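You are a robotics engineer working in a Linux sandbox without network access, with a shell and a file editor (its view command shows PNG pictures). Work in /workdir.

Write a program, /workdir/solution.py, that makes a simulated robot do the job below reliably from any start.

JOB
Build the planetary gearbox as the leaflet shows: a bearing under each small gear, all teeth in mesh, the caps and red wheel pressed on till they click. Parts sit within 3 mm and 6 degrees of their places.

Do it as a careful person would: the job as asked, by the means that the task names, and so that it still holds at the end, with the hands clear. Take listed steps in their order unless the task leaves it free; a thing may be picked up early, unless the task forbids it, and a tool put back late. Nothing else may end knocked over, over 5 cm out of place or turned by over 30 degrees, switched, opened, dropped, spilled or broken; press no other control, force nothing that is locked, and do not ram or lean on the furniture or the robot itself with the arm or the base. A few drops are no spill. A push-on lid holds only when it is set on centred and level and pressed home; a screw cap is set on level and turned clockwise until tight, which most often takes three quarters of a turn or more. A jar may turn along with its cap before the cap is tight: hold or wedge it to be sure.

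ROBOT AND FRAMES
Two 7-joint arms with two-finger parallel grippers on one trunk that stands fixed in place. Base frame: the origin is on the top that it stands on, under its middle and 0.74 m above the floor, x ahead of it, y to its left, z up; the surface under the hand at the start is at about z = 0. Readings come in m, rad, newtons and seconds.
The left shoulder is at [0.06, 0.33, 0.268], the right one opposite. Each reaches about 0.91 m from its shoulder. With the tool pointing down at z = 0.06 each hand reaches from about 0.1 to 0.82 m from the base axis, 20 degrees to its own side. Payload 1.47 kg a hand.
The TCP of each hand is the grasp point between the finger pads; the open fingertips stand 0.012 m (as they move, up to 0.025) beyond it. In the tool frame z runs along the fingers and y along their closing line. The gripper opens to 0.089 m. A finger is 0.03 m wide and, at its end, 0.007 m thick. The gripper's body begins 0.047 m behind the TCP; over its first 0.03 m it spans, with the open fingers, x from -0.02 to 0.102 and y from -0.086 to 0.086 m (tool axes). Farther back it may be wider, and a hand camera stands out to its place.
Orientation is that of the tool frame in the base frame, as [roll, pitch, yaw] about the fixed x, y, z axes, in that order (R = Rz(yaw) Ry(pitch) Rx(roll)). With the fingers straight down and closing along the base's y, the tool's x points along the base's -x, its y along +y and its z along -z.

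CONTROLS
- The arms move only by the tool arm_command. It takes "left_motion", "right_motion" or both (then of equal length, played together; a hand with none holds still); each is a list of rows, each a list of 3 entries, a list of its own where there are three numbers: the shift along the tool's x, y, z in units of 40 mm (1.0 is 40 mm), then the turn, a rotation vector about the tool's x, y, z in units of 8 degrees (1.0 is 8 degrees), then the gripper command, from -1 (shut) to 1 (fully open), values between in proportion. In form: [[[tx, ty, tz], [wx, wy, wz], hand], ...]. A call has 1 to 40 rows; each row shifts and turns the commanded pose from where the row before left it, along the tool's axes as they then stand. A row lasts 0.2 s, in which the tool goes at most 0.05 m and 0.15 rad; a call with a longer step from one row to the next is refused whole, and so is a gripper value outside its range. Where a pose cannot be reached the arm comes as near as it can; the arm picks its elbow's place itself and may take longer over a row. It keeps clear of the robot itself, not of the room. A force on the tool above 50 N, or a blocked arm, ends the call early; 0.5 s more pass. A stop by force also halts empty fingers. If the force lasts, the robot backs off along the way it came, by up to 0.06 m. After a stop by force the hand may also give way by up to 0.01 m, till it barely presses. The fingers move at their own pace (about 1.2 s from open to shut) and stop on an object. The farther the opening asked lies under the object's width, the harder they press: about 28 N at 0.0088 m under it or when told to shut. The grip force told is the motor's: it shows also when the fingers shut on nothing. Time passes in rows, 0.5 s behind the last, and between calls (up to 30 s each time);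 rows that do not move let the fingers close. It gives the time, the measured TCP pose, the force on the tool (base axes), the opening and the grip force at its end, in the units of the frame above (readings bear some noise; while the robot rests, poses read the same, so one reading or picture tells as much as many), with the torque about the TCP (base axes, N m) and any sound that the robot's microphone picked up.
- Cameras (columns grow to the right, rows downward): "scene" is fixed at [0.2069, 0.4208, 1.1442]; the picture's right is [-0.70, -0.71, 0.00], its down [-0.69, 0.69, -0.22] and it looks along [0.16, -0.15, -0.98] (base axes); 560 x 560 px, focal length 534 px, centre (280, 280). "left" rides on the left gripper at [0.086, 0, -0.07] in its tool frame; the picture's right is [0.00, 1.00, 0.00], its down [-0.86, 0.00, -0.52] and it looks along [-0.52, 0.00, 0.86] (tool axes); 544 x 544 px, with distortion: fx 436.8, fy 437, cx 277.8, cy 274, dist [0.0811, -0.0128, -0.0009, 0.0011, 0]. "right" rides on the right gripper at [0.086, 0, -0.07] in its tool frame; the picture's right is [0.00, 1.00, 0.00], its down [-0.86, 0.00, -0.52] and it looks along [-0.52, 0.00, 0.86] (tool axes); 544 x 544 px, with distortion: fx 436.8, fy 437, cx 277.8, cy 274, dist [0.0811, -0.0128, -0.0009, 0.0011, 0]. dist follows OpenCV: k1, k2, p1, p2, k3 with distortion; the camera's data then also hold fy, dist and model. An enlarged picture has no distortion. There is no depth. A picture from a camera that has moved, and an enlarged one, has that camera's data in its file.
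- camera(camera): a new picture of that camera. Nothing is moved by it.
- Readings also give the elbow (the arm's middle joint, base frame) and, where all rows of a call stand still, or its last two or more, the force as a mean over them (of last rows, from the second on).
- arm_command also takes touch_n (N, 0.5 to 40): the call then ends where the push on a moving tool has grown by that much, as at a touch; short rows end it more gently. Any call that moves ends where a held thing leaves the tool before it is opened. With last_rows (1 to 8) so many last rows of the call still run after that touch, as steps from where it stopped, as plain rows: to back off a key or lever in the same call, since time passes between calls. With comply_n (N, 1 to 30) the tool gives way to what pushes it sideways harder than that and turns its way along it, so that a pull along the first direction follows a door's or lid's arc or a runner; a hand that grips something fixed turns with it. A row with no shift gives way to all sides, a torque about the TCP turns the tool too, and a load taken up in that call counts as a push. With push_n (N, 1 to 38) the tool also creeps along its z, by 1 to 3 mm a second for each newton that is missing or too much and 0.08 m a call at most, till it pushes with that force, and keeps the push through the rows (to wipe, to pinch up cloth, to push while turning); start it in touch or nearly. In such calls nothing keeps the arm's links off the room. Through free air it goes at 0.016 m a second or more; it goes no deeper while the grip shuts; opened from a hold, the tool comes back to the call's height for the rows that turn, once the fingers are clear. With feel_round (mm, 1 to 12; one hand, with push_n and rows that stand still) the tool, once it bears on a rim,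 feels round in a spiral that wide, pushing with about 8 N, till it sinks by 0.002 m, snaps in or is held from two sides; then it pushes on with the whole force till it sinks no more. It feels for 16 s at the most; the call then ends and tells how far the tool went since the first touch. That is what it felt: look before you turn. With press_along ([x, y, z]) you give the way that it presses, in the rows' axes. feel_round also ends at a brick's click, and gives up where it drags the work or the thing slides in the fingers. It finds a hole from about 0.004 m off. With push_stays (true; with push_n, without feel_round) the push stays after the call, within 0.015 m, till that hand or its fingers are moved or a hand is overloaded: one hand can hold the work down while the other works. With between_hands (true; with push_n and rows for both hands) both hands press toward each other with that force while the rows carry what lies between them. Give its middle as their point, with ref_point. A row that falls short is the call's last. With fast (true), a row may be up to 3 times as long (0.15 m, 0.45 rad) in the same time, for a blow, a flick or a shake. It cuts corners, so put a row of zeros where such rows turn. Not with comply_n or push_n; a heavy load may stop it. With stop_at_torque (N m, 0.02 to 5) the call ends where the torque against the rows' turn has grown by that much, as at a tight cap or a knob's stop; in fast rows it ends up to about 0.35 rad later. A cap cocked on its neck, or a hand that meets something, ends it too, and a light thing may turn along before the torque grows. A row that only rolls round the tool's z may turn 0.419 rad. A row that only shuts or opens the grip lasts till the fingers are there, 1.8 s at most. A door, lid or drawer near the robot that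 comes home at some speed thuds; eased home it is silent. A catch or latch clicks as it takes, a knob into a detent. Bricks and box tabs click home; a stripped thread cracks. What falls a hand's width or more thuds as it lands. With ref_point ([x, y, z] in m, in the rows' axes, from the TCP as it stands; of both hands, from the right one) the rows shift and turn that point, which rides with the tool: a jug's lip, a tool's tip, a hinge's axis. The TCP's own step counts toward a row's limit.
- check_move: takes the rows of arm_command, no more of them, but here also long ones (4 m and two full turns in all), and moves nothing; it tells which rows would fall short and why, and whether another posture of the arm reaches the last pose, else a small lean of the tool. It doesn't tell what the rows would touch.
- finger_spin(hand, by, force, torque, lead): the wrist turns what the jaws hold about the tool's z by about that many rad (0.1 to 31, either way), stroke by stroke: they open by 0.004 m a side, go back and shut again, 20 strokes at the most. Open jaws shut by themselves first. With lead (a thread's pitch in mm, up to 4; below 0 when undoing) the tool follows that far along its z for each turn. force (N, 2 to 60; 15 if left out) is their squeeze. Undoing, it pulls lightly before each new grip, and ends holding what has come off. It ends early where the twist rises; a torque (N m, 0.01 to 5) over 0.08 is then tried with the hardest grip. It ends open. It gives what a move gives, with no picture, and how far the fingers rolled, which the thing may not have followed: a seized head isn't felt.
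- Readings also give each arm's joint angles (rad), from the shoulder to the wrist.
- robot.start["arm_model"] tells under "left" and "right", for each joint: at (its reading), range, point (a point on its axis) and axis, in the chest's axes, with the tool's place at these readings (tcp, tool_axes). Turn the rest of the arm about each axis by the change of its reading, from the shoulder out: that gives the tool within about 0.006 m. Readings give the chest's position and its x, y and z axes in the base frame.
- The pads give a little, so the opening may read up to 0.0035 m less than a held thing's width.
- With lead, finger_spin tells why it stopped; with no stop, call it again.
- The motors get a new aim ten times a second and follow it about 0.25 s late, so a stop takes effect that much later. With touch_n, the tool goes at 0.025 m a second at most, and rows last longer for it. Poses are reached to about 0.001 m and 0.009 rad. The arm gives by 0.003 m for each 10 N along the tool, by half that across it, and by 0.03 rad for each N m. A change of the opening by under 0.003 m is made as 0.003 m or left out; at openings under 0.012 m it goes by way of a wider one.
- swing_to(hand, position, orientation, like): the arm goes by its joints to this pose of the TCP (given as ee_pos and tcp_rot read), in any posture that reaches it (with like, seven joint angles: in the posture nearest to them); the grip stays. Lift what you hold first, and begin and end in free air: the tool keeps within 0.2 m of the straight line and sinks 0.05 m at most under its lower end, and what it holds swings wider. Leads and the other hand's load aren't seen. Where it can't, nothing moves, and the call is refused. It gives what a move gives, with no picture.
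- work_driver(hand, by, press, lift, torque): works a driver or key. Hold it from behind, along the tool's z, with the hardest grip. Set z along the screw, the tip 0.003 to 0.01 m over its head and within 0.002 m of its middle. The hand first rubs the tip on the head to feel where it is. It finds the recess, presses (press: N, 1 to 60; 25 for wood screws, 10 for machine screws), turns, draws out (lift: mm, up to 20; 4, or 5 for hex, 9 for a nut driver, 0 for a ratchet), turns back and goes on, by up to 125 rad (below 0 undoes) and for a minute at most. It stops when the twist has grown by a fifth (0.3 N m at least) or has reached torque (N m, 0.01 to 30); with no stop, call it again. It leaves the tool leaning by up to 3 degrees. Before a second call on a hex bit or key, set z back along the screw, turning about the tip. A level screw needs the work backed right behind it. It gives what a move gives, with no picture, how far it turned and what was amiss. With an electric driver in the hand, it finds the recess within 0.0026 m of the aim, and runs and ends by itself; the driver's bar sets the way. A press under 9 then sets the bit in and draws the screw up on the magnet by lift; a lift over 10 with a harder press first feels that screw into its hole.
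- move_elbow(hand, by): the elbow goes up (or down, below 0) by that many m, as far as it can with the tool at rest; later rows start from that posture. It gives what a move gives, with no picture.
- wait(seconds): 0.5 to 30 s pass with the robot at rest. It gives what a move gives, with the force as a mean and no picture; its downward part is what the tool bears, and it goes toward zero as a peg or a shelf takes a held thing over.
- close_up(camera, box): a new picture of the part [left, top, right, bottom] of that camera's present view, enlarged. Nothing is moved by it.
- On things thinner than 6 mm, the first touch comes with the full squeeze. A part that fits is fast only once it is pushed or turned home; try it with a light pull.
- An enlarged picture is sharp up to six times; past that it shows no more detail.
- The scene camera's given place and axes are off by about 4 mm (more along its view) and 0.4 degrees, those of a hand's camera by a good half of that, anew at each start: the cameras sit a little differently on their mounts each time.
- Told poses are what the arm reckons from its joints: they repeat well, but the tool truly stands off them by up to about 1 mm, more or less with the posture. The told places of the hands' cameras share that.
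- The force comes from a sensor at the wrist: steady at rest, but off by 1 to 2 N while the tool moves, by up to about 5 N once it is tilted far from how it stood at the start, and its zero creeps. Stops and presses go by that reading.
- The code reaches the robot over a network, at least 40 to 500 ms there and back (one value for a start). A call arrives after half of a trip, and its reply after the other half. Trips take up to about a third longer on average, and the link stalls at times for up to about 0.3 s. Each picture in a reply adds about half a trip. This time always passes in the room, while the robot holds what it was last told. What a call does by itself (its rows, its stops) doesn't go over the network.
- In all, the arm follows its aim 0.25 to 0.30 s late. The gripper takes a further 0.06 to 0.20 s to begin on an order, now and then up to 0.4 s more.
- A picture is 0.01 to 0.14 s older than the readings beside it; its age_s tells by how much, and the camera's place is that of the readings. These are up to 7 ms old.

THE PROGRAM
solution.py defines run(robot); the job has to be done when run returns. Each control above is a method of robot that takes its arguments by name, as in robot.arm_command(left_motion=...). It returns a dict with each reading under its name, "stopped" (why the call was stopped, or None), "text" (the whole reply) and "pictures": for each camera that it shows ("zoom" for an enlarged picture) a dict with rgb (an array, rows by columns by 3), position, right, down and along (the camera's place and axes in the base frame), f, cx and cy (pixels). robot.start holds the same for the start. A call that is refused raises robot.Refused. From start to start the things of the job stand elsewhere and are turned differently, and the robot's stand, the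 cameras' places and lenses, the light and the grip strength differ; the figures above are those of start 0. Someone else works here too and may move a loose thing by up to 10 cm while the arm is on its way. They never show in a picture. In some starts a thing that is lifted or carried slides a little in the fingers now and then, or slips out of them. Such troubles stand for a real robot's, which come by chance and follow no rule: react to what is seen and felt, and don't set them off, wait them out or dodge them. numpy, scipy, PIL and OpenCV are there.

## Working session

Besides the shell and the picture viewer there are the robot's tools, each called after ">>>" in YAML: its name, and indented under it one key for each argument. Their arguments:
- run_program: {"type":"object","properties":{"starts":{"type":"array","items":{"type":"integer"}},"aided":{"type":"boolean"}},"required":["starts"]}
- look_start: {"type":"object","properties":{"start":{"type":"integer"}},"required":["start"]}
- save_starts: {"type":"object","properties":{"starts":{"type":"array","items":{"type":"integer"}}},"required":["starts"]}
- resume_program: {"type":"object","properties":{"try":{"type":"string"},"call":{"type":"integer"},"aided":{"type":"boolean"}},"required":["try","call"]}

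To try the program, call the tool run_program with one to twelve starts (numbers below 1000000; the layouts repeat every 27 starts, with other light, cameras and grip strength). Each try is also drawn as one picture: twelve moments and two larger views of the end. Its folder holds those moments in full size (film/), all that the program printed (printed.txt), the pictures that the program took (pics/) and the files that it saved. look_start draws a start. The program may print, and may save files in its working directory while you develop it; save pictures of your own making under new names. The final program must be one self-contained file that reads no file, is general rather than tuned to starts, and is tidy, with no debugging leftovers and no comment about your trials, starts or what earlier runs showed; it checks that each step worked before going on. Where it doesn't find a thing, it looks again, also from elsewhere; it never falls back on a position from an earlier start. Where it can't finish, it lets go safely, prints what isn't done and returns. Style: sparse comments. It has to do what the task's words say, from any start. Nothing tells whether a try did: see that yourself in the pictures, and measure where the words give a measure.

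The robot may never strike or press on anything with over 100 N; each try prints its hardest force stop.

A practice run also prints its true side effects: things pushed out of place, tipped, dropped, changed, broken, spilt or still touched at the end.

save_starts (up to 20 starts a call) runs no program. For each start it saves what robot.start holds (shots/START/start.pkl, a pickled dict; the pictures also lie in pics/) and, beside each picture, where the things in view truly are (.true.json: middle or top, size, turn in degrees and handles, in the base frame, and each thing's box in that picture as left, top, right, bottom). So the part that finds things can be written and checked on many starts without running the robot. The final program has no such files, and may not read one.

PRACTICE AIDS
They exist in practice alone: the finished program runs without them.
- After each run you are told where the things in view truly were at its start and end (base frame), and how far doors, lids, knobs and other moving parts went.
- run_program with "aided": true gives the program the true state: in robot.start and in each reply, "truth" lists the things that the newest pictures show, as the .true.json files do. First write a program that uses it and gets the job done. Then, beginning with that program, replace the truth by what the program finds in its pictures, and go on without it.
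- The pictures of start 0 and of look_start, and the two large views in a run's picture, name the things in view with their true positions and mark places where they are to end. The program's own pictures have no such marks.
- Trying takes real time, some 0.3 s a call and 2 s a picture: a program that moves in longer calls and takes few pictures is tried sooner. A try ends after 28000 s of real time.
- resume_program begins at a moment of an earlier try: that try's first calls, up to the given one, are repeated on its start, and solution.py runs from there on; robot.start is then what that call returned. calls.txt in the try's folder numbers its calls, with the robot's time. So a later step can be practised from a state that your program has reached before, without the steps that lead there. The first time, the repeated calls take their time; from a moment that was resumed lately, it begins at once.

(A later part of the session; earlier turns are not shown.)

```bash
cd /workdir; cat dev/p1_geometry.py dev/p2_parts.py dev/p3_arms.py
```

```text
"""Builds the planetary gearbox: bearings, sun, planets, ring, spacers, cover, caps, drive wheel."""
import contextlib
import copy
import heapq
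import itertools
from dataclasses import dataclass, replace

import cv2
import numpy as np
from scipy.optimize import least_squares
from scipy.spatial.transform import Rotation

MM = 1e-3
DEG = np.pi / 180
UP = np.array([0., 0., 1.])
HANDS = ('left', 'right')


class Trouble(Exception):
    """A step went wrong in a way that another attempt may mend."""


# ---------------------------------------------------------------- poses

def pose(at=(0, 0, 0), turn=(0, 0, 0)):
    T = np.eye(4)
    T[:3, :3] = Rotation.from_rotvec(turn).as_matrix()
    T[:3, 3] = at
    return T


def flat(x, y, z=0., yaw=0.):
    return pose((x, y, z), (0, 0, yaw))


def inverse(T):
    U = np.eye(4)
    U[:3, :3] = T[:3, :3].T
    U[:3, 3] = -T[:3, 3] @ T[:3, :3]
    return U


def apply(T, points):
    return np.asarray(points) @ T[:3, :3].T + T[:3, 3]


def shifted(T, by):
    return pose(by) @ T


def raised(T, by):
    return shifted(T, by * UP)


def turned(T, turn, about=None):
    about = T[:3, 3] if about is None else about
    return pose(about, turn) @ shifted(T, -np.asarray(about))


def turn_of(R):
    return Rotation.from_matrix(R[..., :3, :3]).as_rotvec()


def yaw_of(T):
    return np.arctan2(T[1, 0], T[0, 0])


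def level(T, z=0.):
    return flat(*T[:2, 3], z, yaw_of(T))


def lean_of(T):
    return np.arccos(np.clip(T[2, 2], -1, 1))


def wrap(angle, period=2 * np.pi):
    return (angle + period / 2) % period - period / 2


def norm(v):
    return np.linalg.norm(v, axis=-1)


def unit(v):
    return v / np.maximum(norm(v), 1e-12)[..., None]


def heading(angle):
    angle = np.asarray(angle, float)
    return np.stack([np.cos(angle), np.sin(angle), 0 * angle], -1)


def apart(a, b):
    return norm(np.asarray(a)[..., :2] - np.asarray(b)[..., :2])


def grid(*axes):
    return np.stack(np.meshgrid(*axes, indexing='ij'), -1).reshape(-1, len(axes))


def span(half, step):
    n = int(round(half / step))
    return np.arange(-n, n + 1) * step


# ---------------------------------------------------------------- the parts

PLATE, PIN_TOP, POST_TOP = 12 * MM, 26.8 * MM, 60 * MM
PIN_ANGLES = np.array([90, 210, 330]) * DEG
PINS = np.vstack([np.zeros(3), 36 * MM * heading(PIN_ANGLES)])
POSTS = 60 * MM * np.array([[1, 1, 0], [-1, 1, 0], [-1, -1, 0], [1, -1, 0]])
GEAR_PITCH, RING_PITCH = 30 * DEG, 10 * DEG


def rim(r, z, at=(0, 0, 0), count=48):
    """Edge points of a circle (mm), each with its tangent."""
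    a = (np.arange(count) + .5) * 2 * np.pi / count
    return np.hstack([(r * heading(a) + z * UP) * MM + at, heading(a + np.pi / 2)])


def stroke(a, b, count):
    a, b = np.array(a) * MM, np.array(b) * MM
    s = (np.arange(count)[:, None] + .5) / count
    return np.hstack([a + s * (b - a), np.tile(unit(b - a), (count, 1))])


def around(edges, times):
    """The edges and their mirror images, repeated round the axis."""
    edges = np.vstack([edges, edges * [1, -1, 1, 1, -1, 1]])
    turns = [flat(0, 0, 0, 2 * np.pi * i / times)[:3, :3] for i in range(times)]
    return np.vstack([(edges.reshape(-1, 3) @ R.T).reshape(-1, 6) for R in turns])


def chain(corners, z, count):
    return np.vstack([stroke((*a, z), (*b, z), count) for a, b in zip(corners, corners[1:])])


def drum(r, low, high, at=(0, 0, 0), bore=0.):
    return [at[0], at[1], r * MM, low * MM, high * MM, bore * MM]


@dataclass
class Shape:
    """Edges to fit, drums that hide them, and the drums whose sides show as lines."""
    edges: np.ndarray
    drums: np.ndarray
    sides: np.ndarray

    @property
    def radius(self):
        return (norm(self.drums[:, :2]) + self.drums[:, 2]).max()

    @property
    def height(self):
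        return self.drums[:, 4].max()


def shape(edges, drums, sides=()):
    drums = np.array(drums)
    return Shape(np.vstack(edges), drums, drums[list(sides)])


def gear_teeth(z=14):
    return around(chain([(14.2, 1.87), (15.6, 2.1), (17, 2.08), (18.3, 1.65), (19.2, 1.21)], z, 2), 12)


def gear_drums(bore):
    teeth = [drum(2.1, 0, 14, r * MM * heading(a)) for a in np.arange(12) * GEAR_PITCH for r in (15.5, 18.3)]
    return [drum(14.2, 0, 14, bore=bore)] + teeth


def base_shape():
    edges, studs = [around(np.vstack([stroke((75, 0, 11), (75, 62, 11), 10), stroke((74, 0, 12), (74, 62, 12), 3)]), 4)], []
    for p in PINS:
        edges += [rim(2.8, 26.8, p, 16), rim(3.8, 25.4, p, 16), rim(5.4, 13.9, p, 16)]
        studs.append(drum(3.8, 14, 25.4, p))
    for p in POSTS:
        edges += [rim(3, 60, p, 24), rim(4, 58.6, p, 24)]
        studs.append(drum(4, 12, 58.6, p))
    plate = [drum(17, 0, 11, p * MM) for p in grid(span(58, 19.3), span(58, 19.3))]
    return shape(edges, studs + plate, range(8))


def cover_shape():
    diagonal = heading(45 * DEG)
    spokes = [stroke(a * diagonal + (4.3, -4.3, 8), b * diagonal + (4.3, -4.3, 8), n)
              for a, b, n in ((15, 28, 3), (43, 74, 8))]
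    circles = [rim(41.05, 8, count=80), rim(30.9, 8, count=64), rim(14.1, 8, count=32)]
    circles += [rim(10.05, 8, p, 24) for p in POSTS]
    circles = np.vstack(circles)
    circles = circles[(abs(abs(circles[:, 0]) - abs(circles[:, 1])) > 9.5 * MM) | (norm(circles[:, :2]) > 85 * MM)]
    holes = [rim(6.6, 8, count=32)] + [rim(4.43, 8, p, 24) for p in POSTS]
    drums = [drum(41, 0, 8, bore=31), drum(14, 0, 8, bore=6.6)] + [drum(10, 0, 8, p, 4.4) for p in POSTS]
    drums += [drum(6.2, 0, 8, r * MM * unit(p)) for p in POSTS for r in np.arange(18, 74, 6)]
    return shape([circles, around(np.vstack(spokes), 4), *holes], drums)


def ring_shape():
    flanks = np.vstack([stroke((52.87, 1.23, 15.8), (57.22, 3.64, 15.8), 3),
                        stroke((57.22, 3.9, 15.8), (57.15, 4.7, 15.8), 1)])
    teeth = [drum(2, 0, 16, 54.6 * MM * heading(a)) for a in np.arange(36) * RING_PITCH]
    return shape([rim(66, 15.8, count=140), rim(66, 0, count=70), around(flanks, 36)], [drum(66, 0, 16, bore=57.3)] + teeth)


def wheel_shape():
    a = np.arange(129) * np.pi / 64
    outline = list((16.4 + .58 * np.cos(16 * a))[:, None] * heading(a)[:, :2])
    return shape([chain(outline, 18, 1), chain(outline, 0, 1)], [drum(16.5, 0, 18)])


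SHAPES = {
    'base': base_shape(),
    'bearing': shape([rim(10.98, 6.6), rim(10.56, 7), rim(9.42, 7), rim(5.69, 7), rim(4.36, 7), rim(3.95, 6.6), rim(10.98, .4)],
                     [drum(11, 0, 6.8, bore=4)]),
    'sun': shape([gear_teeth(), rim(10.22, 25), rim(11.44, 23.8), rim(11.44, 14), rim(4.8, 50), rim(5.99, 48.2), rim(5.99, 25)],
                 [drum(11.47, 14, 24), drum(6, 24, 48.4), drum(4.8, 48, 50)] + gear_drums(0), (0, 1)),
    'planet': shape([gear_teeth(), rim(11.08, 25), rim(11.46, 24.5), rim(11.46, 14), rim(5.43, 25), rim(4.94, 24.4)],
                    [drum(11.47, 14, 24.8, bore=4.9)] + gear_drums(4.9), (0,)),
    'ring': ring_shape(),
    'spacer': shape([rim(7.59, 29), rim(7.98, 28.53), rim(7.98, .3), rim(5.35, 29), rim(4.34, 27.93)],
                    [drum(7.98, .3, 28.6, bore=4.4), drum(7.5, 0, 29, bore=5.4)], (0,)),
    'cover': cover_shape(),
    'cap': shape([rim(8.91, 1.92), rim(7.43, 16)], [drum(8.91, 1.9, 13.4), drum(7.4, 0, 16)], (0,)),
    'wheel': wheel_shape(),
    'mug': shape([rim(42, 95)], [drum(44, 0, 95)]),
}


UNDERSIDES = {
    'sun': [gear_teeth(0), rim(11.3, 0)],
    'planet': [gear_teeth(0), rim(11.3, 0)],
    'spacer': [rim(7.59, 0), rim(5.35, 0)],
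    'cap': [rim(7.4, 0), rim(5, 0)],
    'wheel': [rim(7, 0)],
}


@dataclass
class Kind:
    """pitch: the turn after which it looks the same. width and tips: how wide and how far down it is gripped."""
    count: int
    colour: str
    pitch: float = 0.
    width: float = 0.
    tips: float = 0.


KINDS = {
    'base': Kind(1, 'grey', 90 * DEG),
    'bearing': Kind(4, 'red', 0, .022, .001),
    'sun': Kind(1, 'yellow', GEAR_PITCH, .023, .0157),
    'planet': Kind(3, 'blue', GEAR_PITCH, .023, .0157),
    'ring': Kind(1, 'orange', RING_PITCH, .0155, .005),
    'spacer': Kind(4, 'black', 0, .016, .010),
    'cover': Kind(1, 'white', 90 * DEG, .082, .0005),
    'cap': Kind(4, 'green', 0, .018, .0025),
    'wheel': Kind(1, 'red', 22.5 * DEG, .034, .003),
    'mug': Kind(0, 'green'),
}
GEARS, PRESSED, LARGE = ('sun', 'planet'), ('cap', 'wheel'), ('base', 'ring', 'cover')
REVERSIBLE = ('bearing', 'spacer')
RACK_HEIGHT, REST_HEIGHT = 12 * MM, 8 * MM
TIPPED = 25 * DEG


@dataclass(eq=False)
class Thing:
    """doubt: the size of a pixel (m) in the picture that placed it. others: further poses that would look much the same."""
    kind: str
    pose: np.ndarray
    doubt: float = 0.
    others: tuple = ()
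    measured: bool = False

    @property
    def tipped(self):
        return lean_of(self.pose) > TIPPED

    @property
    def shape(self):
        form = SHAPES[self.kind]
        return replace(form, edges=np.vstack([form.edges, *UNDERSIDES.get(self.kind, ())])) if self.tipped else form

    @property
    def middle(self):
        return apply(self.pose, self.shape.height / 2 * UP)

    @property
    def size(self):
        return np.hypot(self.shape.radius, self.shape.height / 2)

    @property
    def bottom(self):
        x, y, r, low, high, _ = self.shape.drums.T
        return min((apply(self.pose, np.c_[x, y, z])[:, 2] - r * np.sin(lean_of(self.pose))).min() for z in (low, high))


# ---------------------------------------------------------------- the robot's shape and reach

WIDE_OPEN = .0889
DOWN = pose(turn=(0, np.pi, 0))
MAST = np.array([drum(50, 0, 40), drum(42, 40, 85)] + [drum(34, 80, 105, (x, 0)) for x in span(.056, .028)])
POLE = np.array([[-.01 - .25 * h, 0, .1 + h, .026] for h in np.arange(0, .72, .03)] + [[-.17, 0, .88, .13]])


def tip_reach(gap):
    """How far the fingertips stand beyond the TCP."""
    return np.sqrt(.055 ** 2 - (gap / 2 - .009) ** 2) - .0297


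def tool_at(tips, yaw, pitch=0., gap=0.):
    """The tool's pose with its fingertips' middle at tips and its camera side toward yaw."""
    return pose(tips, yaw * UP) @ pose(turn=(np.pi, 0, 0)) @ pose(turn=(0, pitch, 0)) @ pose(-tip_reach(gap) * UP)


def finger_boxes(gap):
    tip, y = tip_reach(gap), gap / 2
    return np.array([[(-.016, y, tip - .06), (.016, y + .015, tip)], [(-.016, -y - .015, tip - .06), (.016, -y, tip)]])


def gripper_balls(gap):
    """Rows of x, y, z, radius in the tool frame."""
    tip, y = tip_reach(gap), gap / 2
    across = span(.012, .004)
    finger = [(x, y + .0035, tip - h, .0036) for x in across for h in (.0036, .008)]
    finger += [(x, y + .007, tip - h, .0074) for x in span(.009, .0045) for h in np.arange(.015, .05, .007)]
    knuckle = np.array([0, .061 + .36 * (gap - .02), -.045 - .36 * (gap - .02), .011])
    finger += list(np.linspace((0, y + .01, tip - .05, .014), knuckle - (0, .008, 0, 0), 5))
    body = [(0, y, z, r) for y in (.012, .03) for z, r in ((-.073, .031), (-.1, .034), (-.135, .038))]
    half = np.array(finger + body)
    rest = [(.093, 0, -.084, .023), (.068, 0, -.105, .011), (.05, 0, -.117, .011), (-.042, 0, -.094, .022),
            (-.042, 0, -.112, .022), (0, 0, -.175, .05)]
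    return np.vstack([half, half * [1, -1, 1, 1], rest])


GRIPPER_HULL = [(0, 0, -.02, .06), (0, 0, -.1, .075), (.085, 0, -.085, .035), (0, 0, -.175, .05)]


def shape_balls(form):
    """Small balls on the outside of a shape."""
    rims = [rim(max(r / MM - 2, .1), z / MM, (x, y, 0), max(int(r / MM), 1))[:, :3]
            for x, y, r, low, high, _ in form.drums for z in (low + .002, high - .002)]
    points = np.vstack(rims)
    return np.c_[points, np.full(len(points), .002)]


def carried(T, balls):
    """The balls at each of the poses T."""
    at = balls[:, :3] @ np.swapaxes(T[..., :3, :3], -1, -2) + T[..., None, :3, 3]
    return np.concatenate([at, np.broadcast_to(balls[:, 3:], at.shape[:-1] + (1,))], -1)


class Chain:
    """One arm's kinematics, for many postures at once."""

    def __init__(self, start, hand):
        model = start['arm_model'][hand]
        chest = pose(start['chest position'])
        chest[:3, :3] = np.transpose(start['chest axes'])
        self.zero, self.limits = np.array(model['at']), np.array(model['range'])
        self.points, self.axes = apply(chest, model['point']), unit(np.array(model['axis']) @ chest[:3, :3].T)
        self.tool = chest @ pose(model['tcp'], turn_of(np.transpose(model['tool_axes'])))
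        self.signs = np.where(np.arange(7) % 2, 1, np.sign(self.axes[0, 2]))
        self.shoulder = self.points[0]

    def forward(self, q):
        """Tool poses, and each joint's point and axis."""
        T = np.tile(np.eye(4), (len(q), 1, 1))
        points, axes = [], []
        for point, axis, angle in zip(self.points, self.axes, (q - self.zero).T):
            points.append(T[:, :3, :3] @ point + T[:, :3, 3])
            axes.append(T[:, :3, :3] @ axis)
            joint = np.tile(np.eye(4), (len(q), 1, 1))
            joint[:, :3, :3] = Rotation.from_rotvec(angle[:, None] * axis).as_matrix()
            joint[:, :3, 3] = point - joint[:, :3, :3] @ point
            T = T @ joint
        return T @ self.tool, np.stack(points, 1), np.stack(axes, 1)

    def solve(self, tools):
        """Elbow-up postures for the tool poses, and which of them are comfortably within range."""
        tools = np.asarray(tools)
        out = tools[:, :3, 3] - .247 * tools[:, :3, 2] - self.shoulder
        azimuth = np.arctan2(out[:, 1], out[:, 0])
        q = np.tile([0, 0, 0, 2.1, 0, 1.2, 0], (len(tools), 1))
        q[:, 0], q[:, 6] = azimuth, wrap(azimuth - np.arctan2(tools[:, 1, 0], tools[:, 0, 0]))
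        q *= self.signs
        for _ in range(18):
            T, points, axes = self.forward(q)
            error = np.c_[tools[:, :3, 3] - T[:, :3, 3], turn_of(tools[:, :3, :3] @ np.swapaxes(T[:, :3, :3], 1, 2))]
            J = np.concatenate([np.cross(axes, T[:, None, :3, 3] - points), axes], -1)
            J[:, 2] = 0
            step = (J @ np.linalg.solve(np.swapaxes(J, 1, 2) @ J + 2e-5 * np.eye(6), error[..., None]))[..., 0]
            q += step / np.maximum(abs(step).max(1, keepdims=True) / .4, 1)
        q[:, 6] = wrap(q[:, 6])
        return q, (norm(error) < 3e-4) & self.comfortable(q)

    def comfortable(self, q):
        room = np.minimum(q - self.limits[:, 0], self.limits[:, 1] - q)
        return (room > [.1, .1, 0, .015, .1, .1, .2]).all(1) & (q[:, 3] > .62) & (q[:, 5] > .25)

    def balls(self, q):
        """Balls that cover the links, from the shoulder's bulge to the wrist."""
        _, p, a = self.forward(q)
        foot = lambda point, i: p[:, i] + a[:, i] * ((point - p[:, i]) * a[:, i]).sum(-1, keepdims=True)
        corners = [p[:, 1], p[:, 2], p[:, 3], foot(p[:, 3], 4), p[:, 5], foot(p[:, 5], 6), p[:, 6],
                   p[:, 1] + .06 * self.signs[0] * a[:, 1]]
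        links = ((0, 7, 1, .095), (0, 1, 5, .075), (1, 2, 1, .085), (2, 3, 1, .07), (3, 4, 7, .06), (4, 5, 2, .055),
                 (5, 6, 2, .047))
        return np.stack([np.c_[corners[i] + s * (corners[j] - corners[i]), np.full(len(q), r)]
                         for i, j, n, r in links for s in np.arange(1, n + 1) / n], 1)

    def around(self, radius, height, azimuth, turn, pitch=0.):
        """A tool pose by its place round the shoulder; turn is that of the camera's side from outward."""
        return tool_at(self.shoulder * (1, 1, 0) + radius * heading(azimuth) + height * UP, azimuth + turn, pitch)

    def column(self):
        return np.array([drum(66, 0, 14, self.shoulder), drum(53, 0, 200, self.shoulder), drum(75, 170, 330, self.shoulder),
                         drum(26, 0, 55, self.shoulder - (.085, 0, 0))])


def gap_to_drums(balls, drums):
    """For each pose, the least distance of its balls to the drums."""
    r = apart(balls[..., None, :], drums)
    side = np.maximum(r - drums[:, 2], np.where(drums[:, 5] > 0, drums[:, 5] - r, -1))
    rise = np.maximum(balls[..., 2:3] - drums[:, 4], drums[:, 3] - balls[..., 2:3])
    distance = np.hypot(side.clip(0), rise.clip(0)) + np.maximum(side, rise).clip(None, 0)
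    return (distance.min(-1) - balls[..., 3]).min(-1)


def gap_to_balls(balls, others):
    return (norm(balls[..., None, :3] - others[:, :3]) - others[:, 3] - balls[..., 3:]).min((-1, -2))


def gap_to_things(balls, things):
    least = np.full(len(balls), 1.)
    for thing in things:
        near = norm(balls[..., :3] - thing.middle) - balls[..., 3] < thing.size + .03
        poses, which = near.any(1), near.any(0)
        if poses.any():
            local = balls[poses][:, which]
            local = np.concatenate([apply(inverse(thing.pose), local[..., :3]), local[..., 3:]], -1)
            least[poses] = np.minimum(least[poses], gap_to_drums(local, thing.shape.drums))
    return least


LEAFLET_LEAN = 60 * DEG


class Room:
    """What stands fixed. The leaflet's frame has x toward the wall behind it and y to its left."""

    def __init__(self, leaflet, chains):
        self.leaflet, self.chains = leaflet, chains
        self.drums = np.vstack([MAST] + [c.column() for c in chains.values()])

    def local(self, points):
        return apply(inverse(self.leaflet), points)

    def gap_to_leaflet(self, points):
        x, y, z = np.moveaxis(self.local(points), -1, 0)
        out = np.stack([abs(y) - .215, z * np.cos(LEAFLET_LEAN) - x * np.sin(LEAFLET_LEAN) - .004, z - .265, x - .21], -1)
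        return norm(out.clip(0)) + out.max(-1).clip(None, 0)

    def gap(self, hand, links, gripper):
        links = links[:, 1:]
        balls = np.concatenate([links, gripper], 1)
        x, y, _ = np.moveaxis(self.local(balls[..., :3]), -1, 0)
        fixed = np.minimum(self.gap_to_leaflet(balls[..., :3]), .27 - .12 * abs(y) - x) - balls[..., 3]
        others = np.vstack([MAST] + [c.column() for h, c in self.chains.items() if h != hand])
        robot = np.min([gap_to_drums(links[:, :-4], others), gap_to_drums(balls[:, links.shape[1] - 4:], self.drums),
                        gap_to_balls(balls, POLE)], 0)
        return np.min([fixed.min(1), robot + .003, (links[..., 2] - links[..., 3]).min(1)], 0)

    def on_table(self, points):
        x, y, _ = np.moveaxis(self.local(points), -1, 0)
        return (x > -.62) & (x < .2) & (abs(y) < .72)

    def in_sight(self, eye, points, balls):
        """Which points no leaflet, column, mast or link (balls) hides from the eye."""
        balls = np.vstack([balls, POLE])
        way = eye - points
        share = np.clip(((balls[:, :3] - points[:, None]) * way[:, None]).sum(-1) / (way * way).sum(-1)[:, None], 0, 1)
        free = (norm(points[:, None] + share[..., None] * way[:, None] - balls[:, :3]) > balls[:, 3]).all(1)
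        steps = np.minimum(np.arange(0, .28, .02)[:, None, None] / way[:, 2:], 1)
        free &= (self.gap_to_leaflet(points + steps * way) > .006).all(0)
        return free & ~behind_drums(points + MM * UP, eye, self.drums)
```

```bash
cd /workdir; cat dev/p4_views.py dev/p5_finding.py dev/p6_control.py
```

```text
# ---------------------------------------------------------------- pictures

class View:
    """A picture with its camera; mount corrects the told place of a hand camera."""

    def __init__(self, picture, mount=np.eye(4)):
        told = pose(picture['position'])
        told[:3, :3] = Rotation.from_matrix(np.transpose([picture[k] for k in ('right', 'down', 'along')])).as_matrix()
        self.told, self.frame = told, told @ mount
        self.rgb = np.ascontiguousarray(picture['rgb'])
        self.f = picture['f']
        self.centre = np.array([picture['cx'], picture['cy']]) - .5
        self.bend = picture['dist'][:2] if picture.get('dist') is not None else (0, 0)
        self.size = np.array(self.rgb.shape[1::-1])

    @property
    def eye(self):
        return self.frame[:3, 3]

    def stretch(self, u):
        r2 = np.minimum((u * u).sum(-1, keepdims=True), 2)
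        return 1 + r2 * (self.bend[0] + r2 * self.bend[1])

    def project(self, points):
        q = (np.asarray(points) - self.eye) @ self.frame[:3, :3]
        u = q[..., :2] / np.maximum(q[..., 2:], 1e-3)
        return np.clip(u * self.stretch(u) * self.f + self.centre, -2e4, 2e4)

    def drop(self, pixels, z=0.):
        """Where the pixels' rays meet the level z."""
        u = v = (np.asarray(pixels, float) - self.centre) / self.f
        for _ in range(5):
            v = u / self.stretch(v)
        ray = np.concatenate([v, np.ones_like(v[..., :1])], -1) @ self.frame[:3, :3].T
        return self.eye + ray * (z - self.eye[2]) / np.minimum(ray[..., 2:], -1e-3)

    def inside(self, pixels, margin=0):
        return np.all((pixels >= margin) & (pixels <= self.size - 1 - margin), -1)

    def scale(self, point):
        """Pixels per metre at a point."""
        return self.f / max((point - self.eye) @ self.frame[:3, 2], .02)

    def lookup(self, image, pixels):
        i = np.clip(np.rint(pixels).astype(int), 0, self.size - 1)
        return image[i[..., 1], i[..., 0]]

    def tones(self, blur):
        return cv2.GaussianBlur(np.sqrt(self.rgb.astype(np.float32) + 4), (0, 0), blur)


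def behind_drums(points, eye, drums, slack=.25 * MM):
    """Which points the drums hide from the eye (all in the drums' frame)."""
    ray = unit(eye - points)[:, None]
    start = points[:, None, :2] - drums[:, :2]
    rise = np.where(abs(ray[..., 2]) < 1e-6, 1e-6, ray[..., 2])
    ends = np.stack([(drums[:, 3] + slack - points[:, 2:]) / rise, (drums[:, 4] - slack - points[:, 2:]) / rise])
    near, far = np.maximum(ends.min(0), 0), np.minimum(ends.max(0), norm(eye - points)[:, None])
    way = ray[..., :2]
    closest = np.clip(-(start * way).sum(-1) / np.maximum((way * way).sum(-1), 1e-9), near, far)
    least = norm(start + closest[..., None] * way)
    most = np.maximum(norm(start + near[..., None] * way), norm(start + far[..., None] * way))
    return ((far > near) & (least < drums[:, 2] - slack) & (most > drums[:, 5] + slack)).any(1)


def behind_boxes(points, eye, boxes):
    way = (eye - points)[:, None]
    way = np.where(abs(way) < 1e-9, 1e-9, way)
    ends = np.stack([(boxes[:, 0] - points[:, None]) / way, (boxes[:, 1] - points[:, None]) / way])
    return (np.maximum(ends.min(0).max(-1), 0) < np.minimum(ends.max(0).min(-1), 1)).any(1)


def hidden(points, eye, screens):
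    """screens: pairs of a pose and the drums or boxes that stand there."""
    out = np.zeros(len(points), bool)
    for T, solids in screens:
        test = behind_drums if solids.ndim == 2 else behind_boxes
        out |= test(apply(inverse(T), points), apply(inverse(T), eye), solids)
    return out


def visible_edges(view, form, T, screens):
    eye = apply(inverse(T), view.eye)
    edges = [form.edges]
    for x, y, r, low, high, _ in form.sides:
        away = apart(eye, (x, y))
        if away > 1.5 * r:
            for sign in (-1, 1):
                foot = (x, y, 0) + r * heading(np.arctan2(eye[1] - y, eye[0] - x) + sign * np.arccos(r / away))
                count = int(np.clip((high - low) / (1.5 * MM), 3, 20))
                edges.append(stroke((foot + low * UP) / MM, (foot + high * UP) / MM, count))
    edges = np.vstack(edges)
    points = apply(T, edges[:, :3])
    seen = view.inside(view.project(points), 4) & ~hidden(points, view.eye, [(T, form.drums), *screens])
    return edges[seen]


def edge_pixels(view, edges, T):
    """Where the edges fall in the picture, and their normals there."""
    at = view.project(apply(T, edges[:, :3]))
    along = unit(view.project(apply(T, edges[:, :3] + 1e-4 * edges[:, 3:])) - at)
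    return at, along[:, ::-1] * [-1, 1]


class Fit:
    """Lays a shape's edges on those of a picture.

    spread: how far the pose may be off, as shifts along and turns about the columns of axes.
    """

    def __init__(self, view, form, guess, spread, screens=(), axes=np.eye(3), pivot=None):
        self.view, self.form, self.guess, self.screens, self.axes = view, form, guess, screens, axes
        self.spread = np.array(spread, float)
        self.pivot = apply(guess, form.height / 2 * UP) if pivot is None else pivot
        self.scale = view.scale(self.pivot)
        self.tones = view.tones(.8)
        self.light = cv2.GaussianBlur((view.rgb.astype(np.float32) / 255) ** 2.2, (0, 0), .8)
        self.noise = max(np.median(norm(np.diff(self.tones, axis=1))), .012)

    def pose(self, change):
        return shifted(turned(self.guess, self.axes @ change[3:], self.pivot), self.axes @ change[:3])

    def slopes(self, edges, change):
        at, normal = edge_pixels(self.view, edges, self.pose(change))
        moved = [self.view.project(apply(self.pose(change + d), edges[:, :3])) for d in 1e-5 * np.eye(6)]
        return at, normal, (np.stack(moved, -1) - at[..., None]) / 1e-5

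    def search(self, shifts, turns, step, keep):
        """The best few of a grid of shifts and turns."""
        blur = max(.5 * step * self.scale, 1.)
        tones = self.view.tones(blur)
        gx, gy = (cv2.Sobel(tones, cv2.CV_32F, *d) * blur / 8 for d in ((1, 0), (0, 1)))
        tensor = np.stack([(gx * gx).sum(-1), 2 * (gx * gy).sum(-1), (gy * gy).sum(-1)], -1)
        found = []
        for turn in turns:
            change = np.r_[0, 0, 0, turn]
            edges = visible_edges(self.view, self.form, self.pose(change), self.screens)
            if len(edges) < 12:
                continue
            at, n, slope = self.slopes(edges[np.random.default_rng(0).permutation(len(edges))[:260]], change)
            t = self.view.lookup(tensor, at + np.einsum('pij,sj->spi', slope[..., :3], shifts))
            across = (t * np.c_[n[:, 0] ** 2, n[:, 0] * n[:, 1], n[:, 1] ** 2]).sum(-1)
            total = t[..., 0] + t[..., 2]
            score = ((2 * across - total).clip(0) / (total + 1e-9) * np.sqrt(total) / (np.sqrt(total) + .25)).mean(1)
            found += [(score[i], np.r_[shifts[i], turn]) for i in np.argsort(-score)[:30]]
        best = []
        for _, change in sorted(found, key=lambda f: -f[0]):
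            reach = np.r_[1, 1, 1, [self.form.radius] * 3]
            if len(best) < keep and all(norm((change - other) * reach) > 1.9 * step for other in best):
                best.append(change)
        return best

    def nearest_edges(self, at, normal, width):
        """For each point the offset of the likeliest edge along its normal, and a weight. Blur shifts no edge in linear light."""
        offsets = span(max(2.5 * width, 4), .5)
        where = (at[:, None] + offsets[:, None] * normal[:, None]).astype(np.float32)
        profiles = (cv2.remap(image, where[..., 0], where[..., 1], cv2.INTER_CUBIC, borderMode=cv2.BORDER_REPLICATE)
                    for image in (self.light, self.tones))
        rise, contrast = (norm(p[:, 2:] - p[:, :-2]) for p in profiles)
        before, mid, after, contrast = rise[:, :-2], rise[:, 1:-1], rise[:, 2:], contrast[:, 1:-1] ** 2
        place = offsets[2:-2] + .25 * (after - before) / np.maximum(2 * mid - before - after, 1e-9)
        worth = np.where((mid >= before) & (mid > after), contrast / (contrast + (3.5 * self.noise) ** 2), 0)
        worth = worth * np.exp(-.5 * (place / width) ** 2)
        rows, best = np.arange(len(at)), worth.argmax(1)
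        return np.clip(place[rows, best], -3 * width, 3 * width), worth[rows, best]

    def refine(self, change, width):
        """The nearest good pose, with the share of its edges that the picture bears out."""
        for i, w in enumerate(np.r_[np.geomspace(max(width * self.scale, 1.3), 1.3, 9), 1.3, 1.3, 1.3]):
            if i % 4 == 0:
                edges = visible_edges(self.view, self.form, self.pose(change), self.screens)
                if len(edges) < 12:
                    return 0., change
            at, normal, slope = self.slopes(edges, change)
            offset, weight = self.nearest_edges(at, normal, w)
            J = np.einsum('pij,pi->pj', slope, normal)
            trust = weight * min(1., 60 / len(edges)) / (.6 * w) ** 2
            stiffness = np.diag(self.spread ** -2.)
            change = change + np.linalg.solve((J.T * trust) @ J + stiffness, (J.T * trust) @ offset - stiffness @ change)
        return weight.mean(), change

    def solve(self, reach=(0, 0, 0), turns=((0, 0, 0),), step=.6 * MM, keep=3):
        starts = self.search(grid(*(span(r, step) for r in reach)), turns, step, keep)
        tries = [self.refine(change, .5 * step) for change in starts]
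        quality, change = max(tries, key=lambda t: t[0], default=(0., np.zeros(6)))
        return self.pose(change), quality


def yaws(half, step):
    return span(half, step)[:, None] * UP


# ---------------------------------------------------------------- finding things in wide pictures

# The leaflet's figures: across and up the sheet (mm), and how dark and how red each is.
FIGURES = [(-148, 213, 1.2, 0), (-49, 209, .55, 0), (51, 209, .5, 0), (150, 211, .7, -.3),
           (-147, 127, .7, .45), (-48, 119, .45, .1), (51, 119, .4, .05), (150, 117, .4, .1),
           (-150, 34, .45, .25), (-23, 45, .9, .25), (127, 43, .9, .3)]


def log_colours(rgb, blur):
    """Per pixel: red over green, blue over green, and brightness, all as logarithms."""
    logs = np.log(cv2.GaussianBlur(rgb.astype(np.float32), (0, 0), blur) + 6)
    return np.stack([logs[..., 0] - logs[..., 1], logs[..., 2] - logs[..., 1], logs.max(-1)], -1)


def on_leaflet(sheet):
    across, up = np.moveaxis(np.array(sheet) * MM, -1, 0)
    return np.stack([up * np.cos(LEAFLET_LEAN), -across, .002 + up * np.sin(LEAFLET_LEAN)], -1)


def find_leaflet(views):
    """The leaflet's pose, and how well each view bears it out. The first view's camera is the least exact."""
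    marks = on_leaflet([[(u + side, v) for side in (0, -46, 46)] for u, v, _, _ in FIGURES])
    looks = np.array(FIGURES)[:, 2:]
    layers = []
    for view in views:
        scale = view.f / norm(view.eye - (.5, 0, .1))
        layers.append([np.log(cv2.GaussianBlur(view.rgb.astype(np.float32), (0, 0), r * scale) + 6) for r in (.009, .002)])

    def score(places, yaw, inset):
        outline = [[(u, inset), (u, -inset)] for u in (-195, -95, -75, 50, 70, 175, 195)]
        outline += [[(side * (210 - inset), v), (side * (210 + inset), v)] for side in (-1, 1) for v in (15, 45)]
        shift = np.c_[places, np.zeros(len(places))][:, None, None]
        figures, borders = (apply(flat(0, 0, 0, yaw), points) + shift for points in (marks, on_leaflet(outline)))
        support = []
        for view, (soft, sharp) in zip(views, layers):
            pixels = view.project(figures)
            figure, paper = view.lookup(soft, pixels[:, :, 0]), view.lookup(sharp, pixels[:, :, 1:])
            ink = paper.mean(2) - figure
            dark, red = ink[..., 1], ink[..., 1] - ink[..., 0]
            misfit = ((np.log(dark.clip(.02) / looks[:, 0]) / .5) ** 2 + ((red - looks[:, 1]) / .17) ** 2
                      + ((paper[:, :, 0, 1] - paper[:, :, 1, 1]) / .25) ** 2
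                      + ((paper[..., 0] - paper[..., 2]).max(2) - .35).clip(0) ** 2 / .1 ** 2)
            inked = np.exp(-.5 * misfit) * view.inside(pixels).all(-1)
            pixels = view.project(borders)
            paper, wood = np.moveaxis(view.lookup(sharp, pixels), 2, 0)
            paler = paper - wood
            misfit = ((paler[..., 2] - paler[..., 0] - .42) / .15) ** 2 + (paler[..., 1] / .2).clip(None, 0) ** 2
            edged = np.exp(-.5 * misfit) * view.inside(pixels).all(-1)
            support.append(np.sqrt(inked).sum(1) + .5 * edged.sum(1))
        return np.transpose(support)

    def best(xs, ys, turns, inset, trust):
        places = grid(xs, ys)
        support = np.array([score(places, yaw, inset) for yaw in turns])
        scores = support.sum(-1) - (1 - trust) * support[..., 0]
        i, j = np.unravel_index(scores.argmax(), scores.shape)
        return scores[i, j], *places[j], turns[i], tuple(support[i, j])

    rough = sorted(best(np.arange(.2, .8, .0125), span(.5, .0125), [yaw], 10, 1) for yaw in span(120, 4) * DEG)
    _, x, y, yaw, _ = max(best(x + span(.02, .004), y + span(.02, .004), yaw + span(4, 2) * DEG, 8, 1)
                          for _, x, y, yaw, _ in rough[-6:])
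    _, x, y, yaw, support = best(x + span(.08, .004), y + span(.08, .004), yaw + span(7, 1) * DEG, 5, .35)
    return flat(x, y, 0, yaw), np.array(support)


def wood_colour(colours):
    red, blue, _ = colours.T
    woody = (red > .08) & (red < .45) & (blue < -.22) & (blue > -.6)
    return np.median(colours[woody], 0) if woody.sum() > 300 else None


def colour_masks(colours):
    """colours: as from log_colours, less those of the table's wood."""
    red, blue, light = np.moveaxis(colours, -1, 0)
    wood = (abs(red) < .11) & (blue < .15) & (blue > -.2) & (light > -.55)
    blur = lambda image: cv2.blur(image.astype(np.float32), (61, 61))
    light = light - blur(light * wood) / (blur(wood) + .03)
    flush = red + .55 * blue
    plain = (red > -.4) & (abs(flush) < .14) & (blue > .17)
    return {
        'wood': wood,
        'blue': (red < -.25) & (blue > .5) | (flush < -.17) & (blue > .36),
        'yellow': (red < .05 - .15 * blue) & (red > -.3) & (blue < -.33),
        'orange': (red > .09 - .2 * blue) & (red > .1) & (blue < .14 - .42 * red),
        'green': (flush < -.33) & (blue < .3) & (red < -.3),
        'red': (flush > .17) & (blue > .14 - .42 * red) & (light > -1.4),
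        'black': (light < -.58) & (abs(red) < .3) & (blue > -.3) & (blue < .45),
        'grey': plain & (light < -.25) & (light > -1.5),
        'white': plain & (light > -.25),
    }


SILHOUETTES = {
    'bearing': [drum(9.3, 6.5, 7)],
    'sun': [drum(18.5, 0, 14), drum(11.5, 14, 25), drum(6, 25, 50)],
    'planet': [drum(18.5, 0, 14), drum(11.5, 14, 25)],
    'ring': [drum(6, 0, 16, .06 * heading(a)) for a in np.arange(72) * 5 * DEG],
    'cover': [*SHAPES['cover'].drums[1:]] + [drum(5, 0, 8, .036 * heading(a)) for a in np.arange(36) * 10 * DEG],
    'base': SHAPES['base'].drums[8:],
}


def silhouette(view, kind, T):
    mask = np.zeros(view.rgb.shape[:2], np.uint8)
    circle = heading(np.arange(12) * 30 * DEG)
    for x, y, r, low, high, _ in SILHOUETTES.get(kind, SHAPES[kind].drums):
        corners = view.project(apply(T, np.vstack([(x, y, z) + r * circle for z in (low, high)])))
        cv2.fillConvexPoly(mask, cv2.convexHull(np.rint(corners * 4).astype(np.int32)), 1, shift=2)
    return mask


def centroid(mask):
    m = cv2.moments(mask, True)
    return np.array([m['m10'], m['m01']]) / max(m['m00'], 1)


def match_blob(view, blob, kind, T):
    """Slides a thing over the table till its silhouette covers the blob; gives the overlap and the pose."""
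    middle = Thing(kind, T).middle
    goal = view.drop(centroid(blob), middle[2])
    T = shifted(T, goal - middle)
    drawn = silhouette(view, kind, T)
    if not .4 < drawn.sum() / blob.sum() < 2.5:
        return 0., T
    T = shifted(T, goal - view.drop(centroid(drawn), middle[2]))
    drawn = silhouette(view, kind, T)
    return (drawn & blob).sum() / (drawn | blob).sum(), T


def resting_poses(kind, dropped=False, on_base=False):
    """The poses in which a thing usually stands, and those in which else it may lie."""
    usual = {'bearing': RACK_HEIGHT, 'cover': REST_HEIGHT}.get(kind, 0)
    levels = [0] + [.012, .026, .04, .055] * (dropped and on_base)
    leans = [0]
    if dropped and kind not in LARGE:
        leans += [30, 60] * on_base + [90] + [111] * (kind == 'sun') + [180] * (kind in ('planet', *PRESSED))
    turns = np.arange(0, 90, 6) * DEG if kind in ('base', 'cover') else [0]
    lying = [flat(0, 0, 0, yaw) @ pose(turn=(0, lean * DEG, 0))
             for lean in leans for yaw in (np.arange(18) * 20 * DEG if lean % 180 else turns)]
    unusual = [raised(T, z - Thing(kind, T).bottom) for T in lying for z in levels] if dropped or kind == 'bearing' else []
    return [flat(0, 0, usual, yaw) for yaw in turns], unusual


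def identify(view, blob, kind, likely, unlikely):
    """How well a thing of that kind covers the blob, and that thing."""
    matches = [match_blob(view, blob, kind, T) for T in likely + unlikely]
    order = np.argsort([-overlap - .12 * (i < len(likely)) for i, (overlap, _) in enumerate(matches)])
    overlap, T = matches[order[0]]
    standing = lambda T: kind not in LARGE and abs(T[2, 2]) > .999
    others = [matches[i][1] for rank, i in enumerate(order) if rank < (4 if kind in LARGE else 10) or standing(matches[i][1])]
    return overlap, Thing(kind, T, 1 / view.scale(T[:3, 3]) / max(overlap, .1) ** 2, tuple(others[1:]))


def spot_things(view, masks, clear, poses_of):
    """The things that show whole within the clear part of a picture."""
    found = []
    border = cv2.dilate((~clear).astype(np.uint8), np.ones((3, 3), np.uint8), borderValue=1) > 0
    for colour in sorted({kind.colour for kind in KINDS.values()}):
        mask = masks[colour].astype(np.uint8)
        if colour in ('grey', 'white', 'black', 'orange'):
            mask = cv2.morphologyEx(mask, cv2.MORPH_OPEN, np.ones((3, 3), np.uint8))
        count, labels, stats, middles = cv2.connectedComponentsWithStats(mask & clear)
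        for i in range(1, count):
            place = view.drop(middles[i], .01)
            size = stats[i, cv2.CC_STAT_AREA] / view.scale(place) ** 2
            if stats[i, cv2.CC_STAT_AREA] < 14 or size < (.002 if colour in ('grey', 'white', 'orange') else 6e-5):
                continue
            blob = (labels == i).astype(np.uint8)
            outline = max(cv2.findContours(blob, cv2.RETR_EXTERNAL, cv2.CHAIN_APPROX_NONE)[0], key=len)
            if colour not in ('white', 'orange'):
                cv2.drawContours(blob, [outline], -1, 1, -1)
            if view.lookup(border, outline[:, 0]).mean() > (.08 if size > .002 else .02):
                continue
            if colour == 'black' and masks['wood'][cv2.dilate(blob, np.ones((13, 13), np.uint8)) > blob].mean() < .5:
                continue
            overlap, thing = max((identify(view, blob, kind, *poses_of(kind, place)) for kind in KINDS
                                  if KINDS[kind].colour == colour), key=lambda m: m[0])
            if overlap > {'cover': .5, 'bearing': .5, 'ring': .55, 'base': .72}.get(thing.kind, .6):
                found.append(thing)
    return found


# ---------------------------------------------------------------- working one arm

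class Arm:
    """aim and opening are what the arm was last told; load is the held thing in the tool frame, hold how it was taken."""

    def __init__(self, robot, hand):
        self.robot, self.hand, self.reply = robot, hand, robot.start
        self.chain = Chain(robot.start, hand)
        self.aim, self.opening, self.load, self.hold = self.tool, WIDE_OPEN, None, None
        self.clicks = 0
        self.mount, self.calibrated, self.seats = np.eye(4), False, []
        self.lens = self.take(robot.start['pictures'][hand])

    def read(self, name):
        return np.array(self.reply[f'{self.hand}_{name}'])

    @property
    def tool(self):
        return pose(self.read('ee_pos'), Rotation.from_euler('xyz', self.read('tcp_rot')).as_rotvec())

    @property
    def joints(self):
        return self.read('joint angles')

    @property
    def gap(self):
        return float(self.read('finger_gap'))

    @property
    def holding(self):
        return self.load is not None and self.gap > self.hold.width - .006

    @property
    def seat(self):
        """The camera's told place in the tool frame, averaged against the noise of the readings."""
        seats = np.array(self.seats)
        return pose(seats[:, :3, 3].mean(0), Rotation.from_matrix(seats[:, :3, :3]).mean().as_rotvec())

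    def tool_in(self, view):
        return view.told @ inverse(self.seat)

    def body(self, gap=None):
        """The balls of the gripper and of what it holds, in the tool frame."""
        balls = gripper_balls(self.gap if gap is None else gap)
        return balls if self.load is None else np.vstack([balls, carried(self.load.pose, shape_balls(self.load.shape))])

    def balls(self, q=None):
        """A few large balls round the whole arm, as it stands or for each of the postures."""
        if q is None:
            return self.balls(self.joints[None])[0]
        load = [(*self.load.middle, self.load.shape.radius + .005)] if self.load else []
        return np.concatenate([self.chain.balls(q), carried(self.chain.forward(q)[0], np.array(GRIPPER_HULL + load))], 1)

    def send(self, rows, **options):
        rows = [[list(map(float, shift / .04)), list(map(float, turn / (8 * DEG))), 2 * self.opening / WIDE_OPEN - 1]
                for shift, turn in rows]
        self.reply = self.robot.arm_command(**{f'{self.hand}_motion': rows}, **options)
        self.clicks += any(sound in str(self.reply.get('heard')) for sound in ('snap', 'click'))
        return self.reply['stopped'] is None

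    def follow(self, poses, **options):
        """One row to each pose; False if something stopped the arm."""
        for i in range(0, len(poses), 40):
            path = [self.aim, *poses[i:i + 40]]
            steps = [inverse(a) @ b for a, b in zip(path, path[1:])]
            done = self.send([(T[:3, 3], turn_of(T)) for T in steps], **options)
            done = done and norm(self.tool[:3, 3] - path[-1][:3, 3]) < .012
            self.aim = path[-1]
            if not done:
                self.aim = self.reached(path)
                return False
        return True

    def reached(self, path):
        """After a stop the arm's aim lies on its path, as far along as the tool got."""
        poses = np.array([T for a, b in zip(path, path[1:]) for T in line(a, b, .0004)])
        off = norm(poses[:, :3, 3] - self.tool[:3, 3]) + .05 * norm(turn_of(poses @ inverse(self.tool)))
        return poses[off.argmin()] if off.min() < .004 else self.tool

    def slide(self, goal, step=.02, **options):
        return self.follow(line(self.aim, goal, step), **options)

    def rise(self, by, step=.015):
        return self.slide(raised(self.aim, by), step)

    def open(self, opening):
        self.opening = float(np.clip(opening, 0, WIDE_OPEN))
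        self.send([(np.zeros(3), np.zeros(3))])

    def swing(self, q):
        goal = self.chain.forward(q[None])[0][0]
        self.reply = self.robot.swing_to(hand=self.hand, position=goal[:3, 3].tolist(), like=q.tolist(),
                                         orientation=Rotation.from_matrix(goal[:3, :3]).as_euler('xyz').tolist())
        done = norm(self.tool[:3, 3] - goal[:3, 3]) < .005
        self.aim = goal if done else self.tool
        return done

    def take(self, picture):
        view = View(picture, self.mount)
        self.seats.append(inverse(self.tool) @ view.told)
        return view

    def look(self):
        return self.take(self.robot.camera(camera=self.hand)['pictures'][self.hand])

    def sight(self, tool):
        """The camera as it would stand with the tool at that pose."""
        view = copy.copy(self.lens)
        view.frame = tool @ self.seat @ self.mount
        return view

    def zoom(self, point, half):
        """An enlarged picture of what lies within half of the point."""
        view = self.sight(self.aim)
        side = int(np.clip(2.2 * half * view.scale(point), 92, view.size[0] - 1))
        corner = np.clip(view.project(point) - side / 2, 0, view.size - side).astype(int)
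        reply = self.robot.close_up(camera=self.hand, box=[*corner.tolist(), *(corner + side).tolist()])
        return self.take(reply['pictures']['zoom'])

    def screens(self, view):
        """What of the hand and its load can hide things in the view."""
        tool = self.tool_in(view)
        held = [(tool @ self.load.pose, self.load.shape.drums)] if self.load else []
        return [(tool, finger_boxes(self.gap - .001))] + held


def line(start, goal, step):
    """Poses on the straight way to the goal, at most step apart."""
    shift, turn = goal[:3, 3] - start[:3, 3], turn_of(goal @ inverse(start))
    count = int(np.ceil(max(norm(shift) / step, norm(turn) / min(.12, 30 * step), 1)))
    return [shifted(turned(start, turn * s), shift * s) for s in np.arange(1, count + 1) / count]
```

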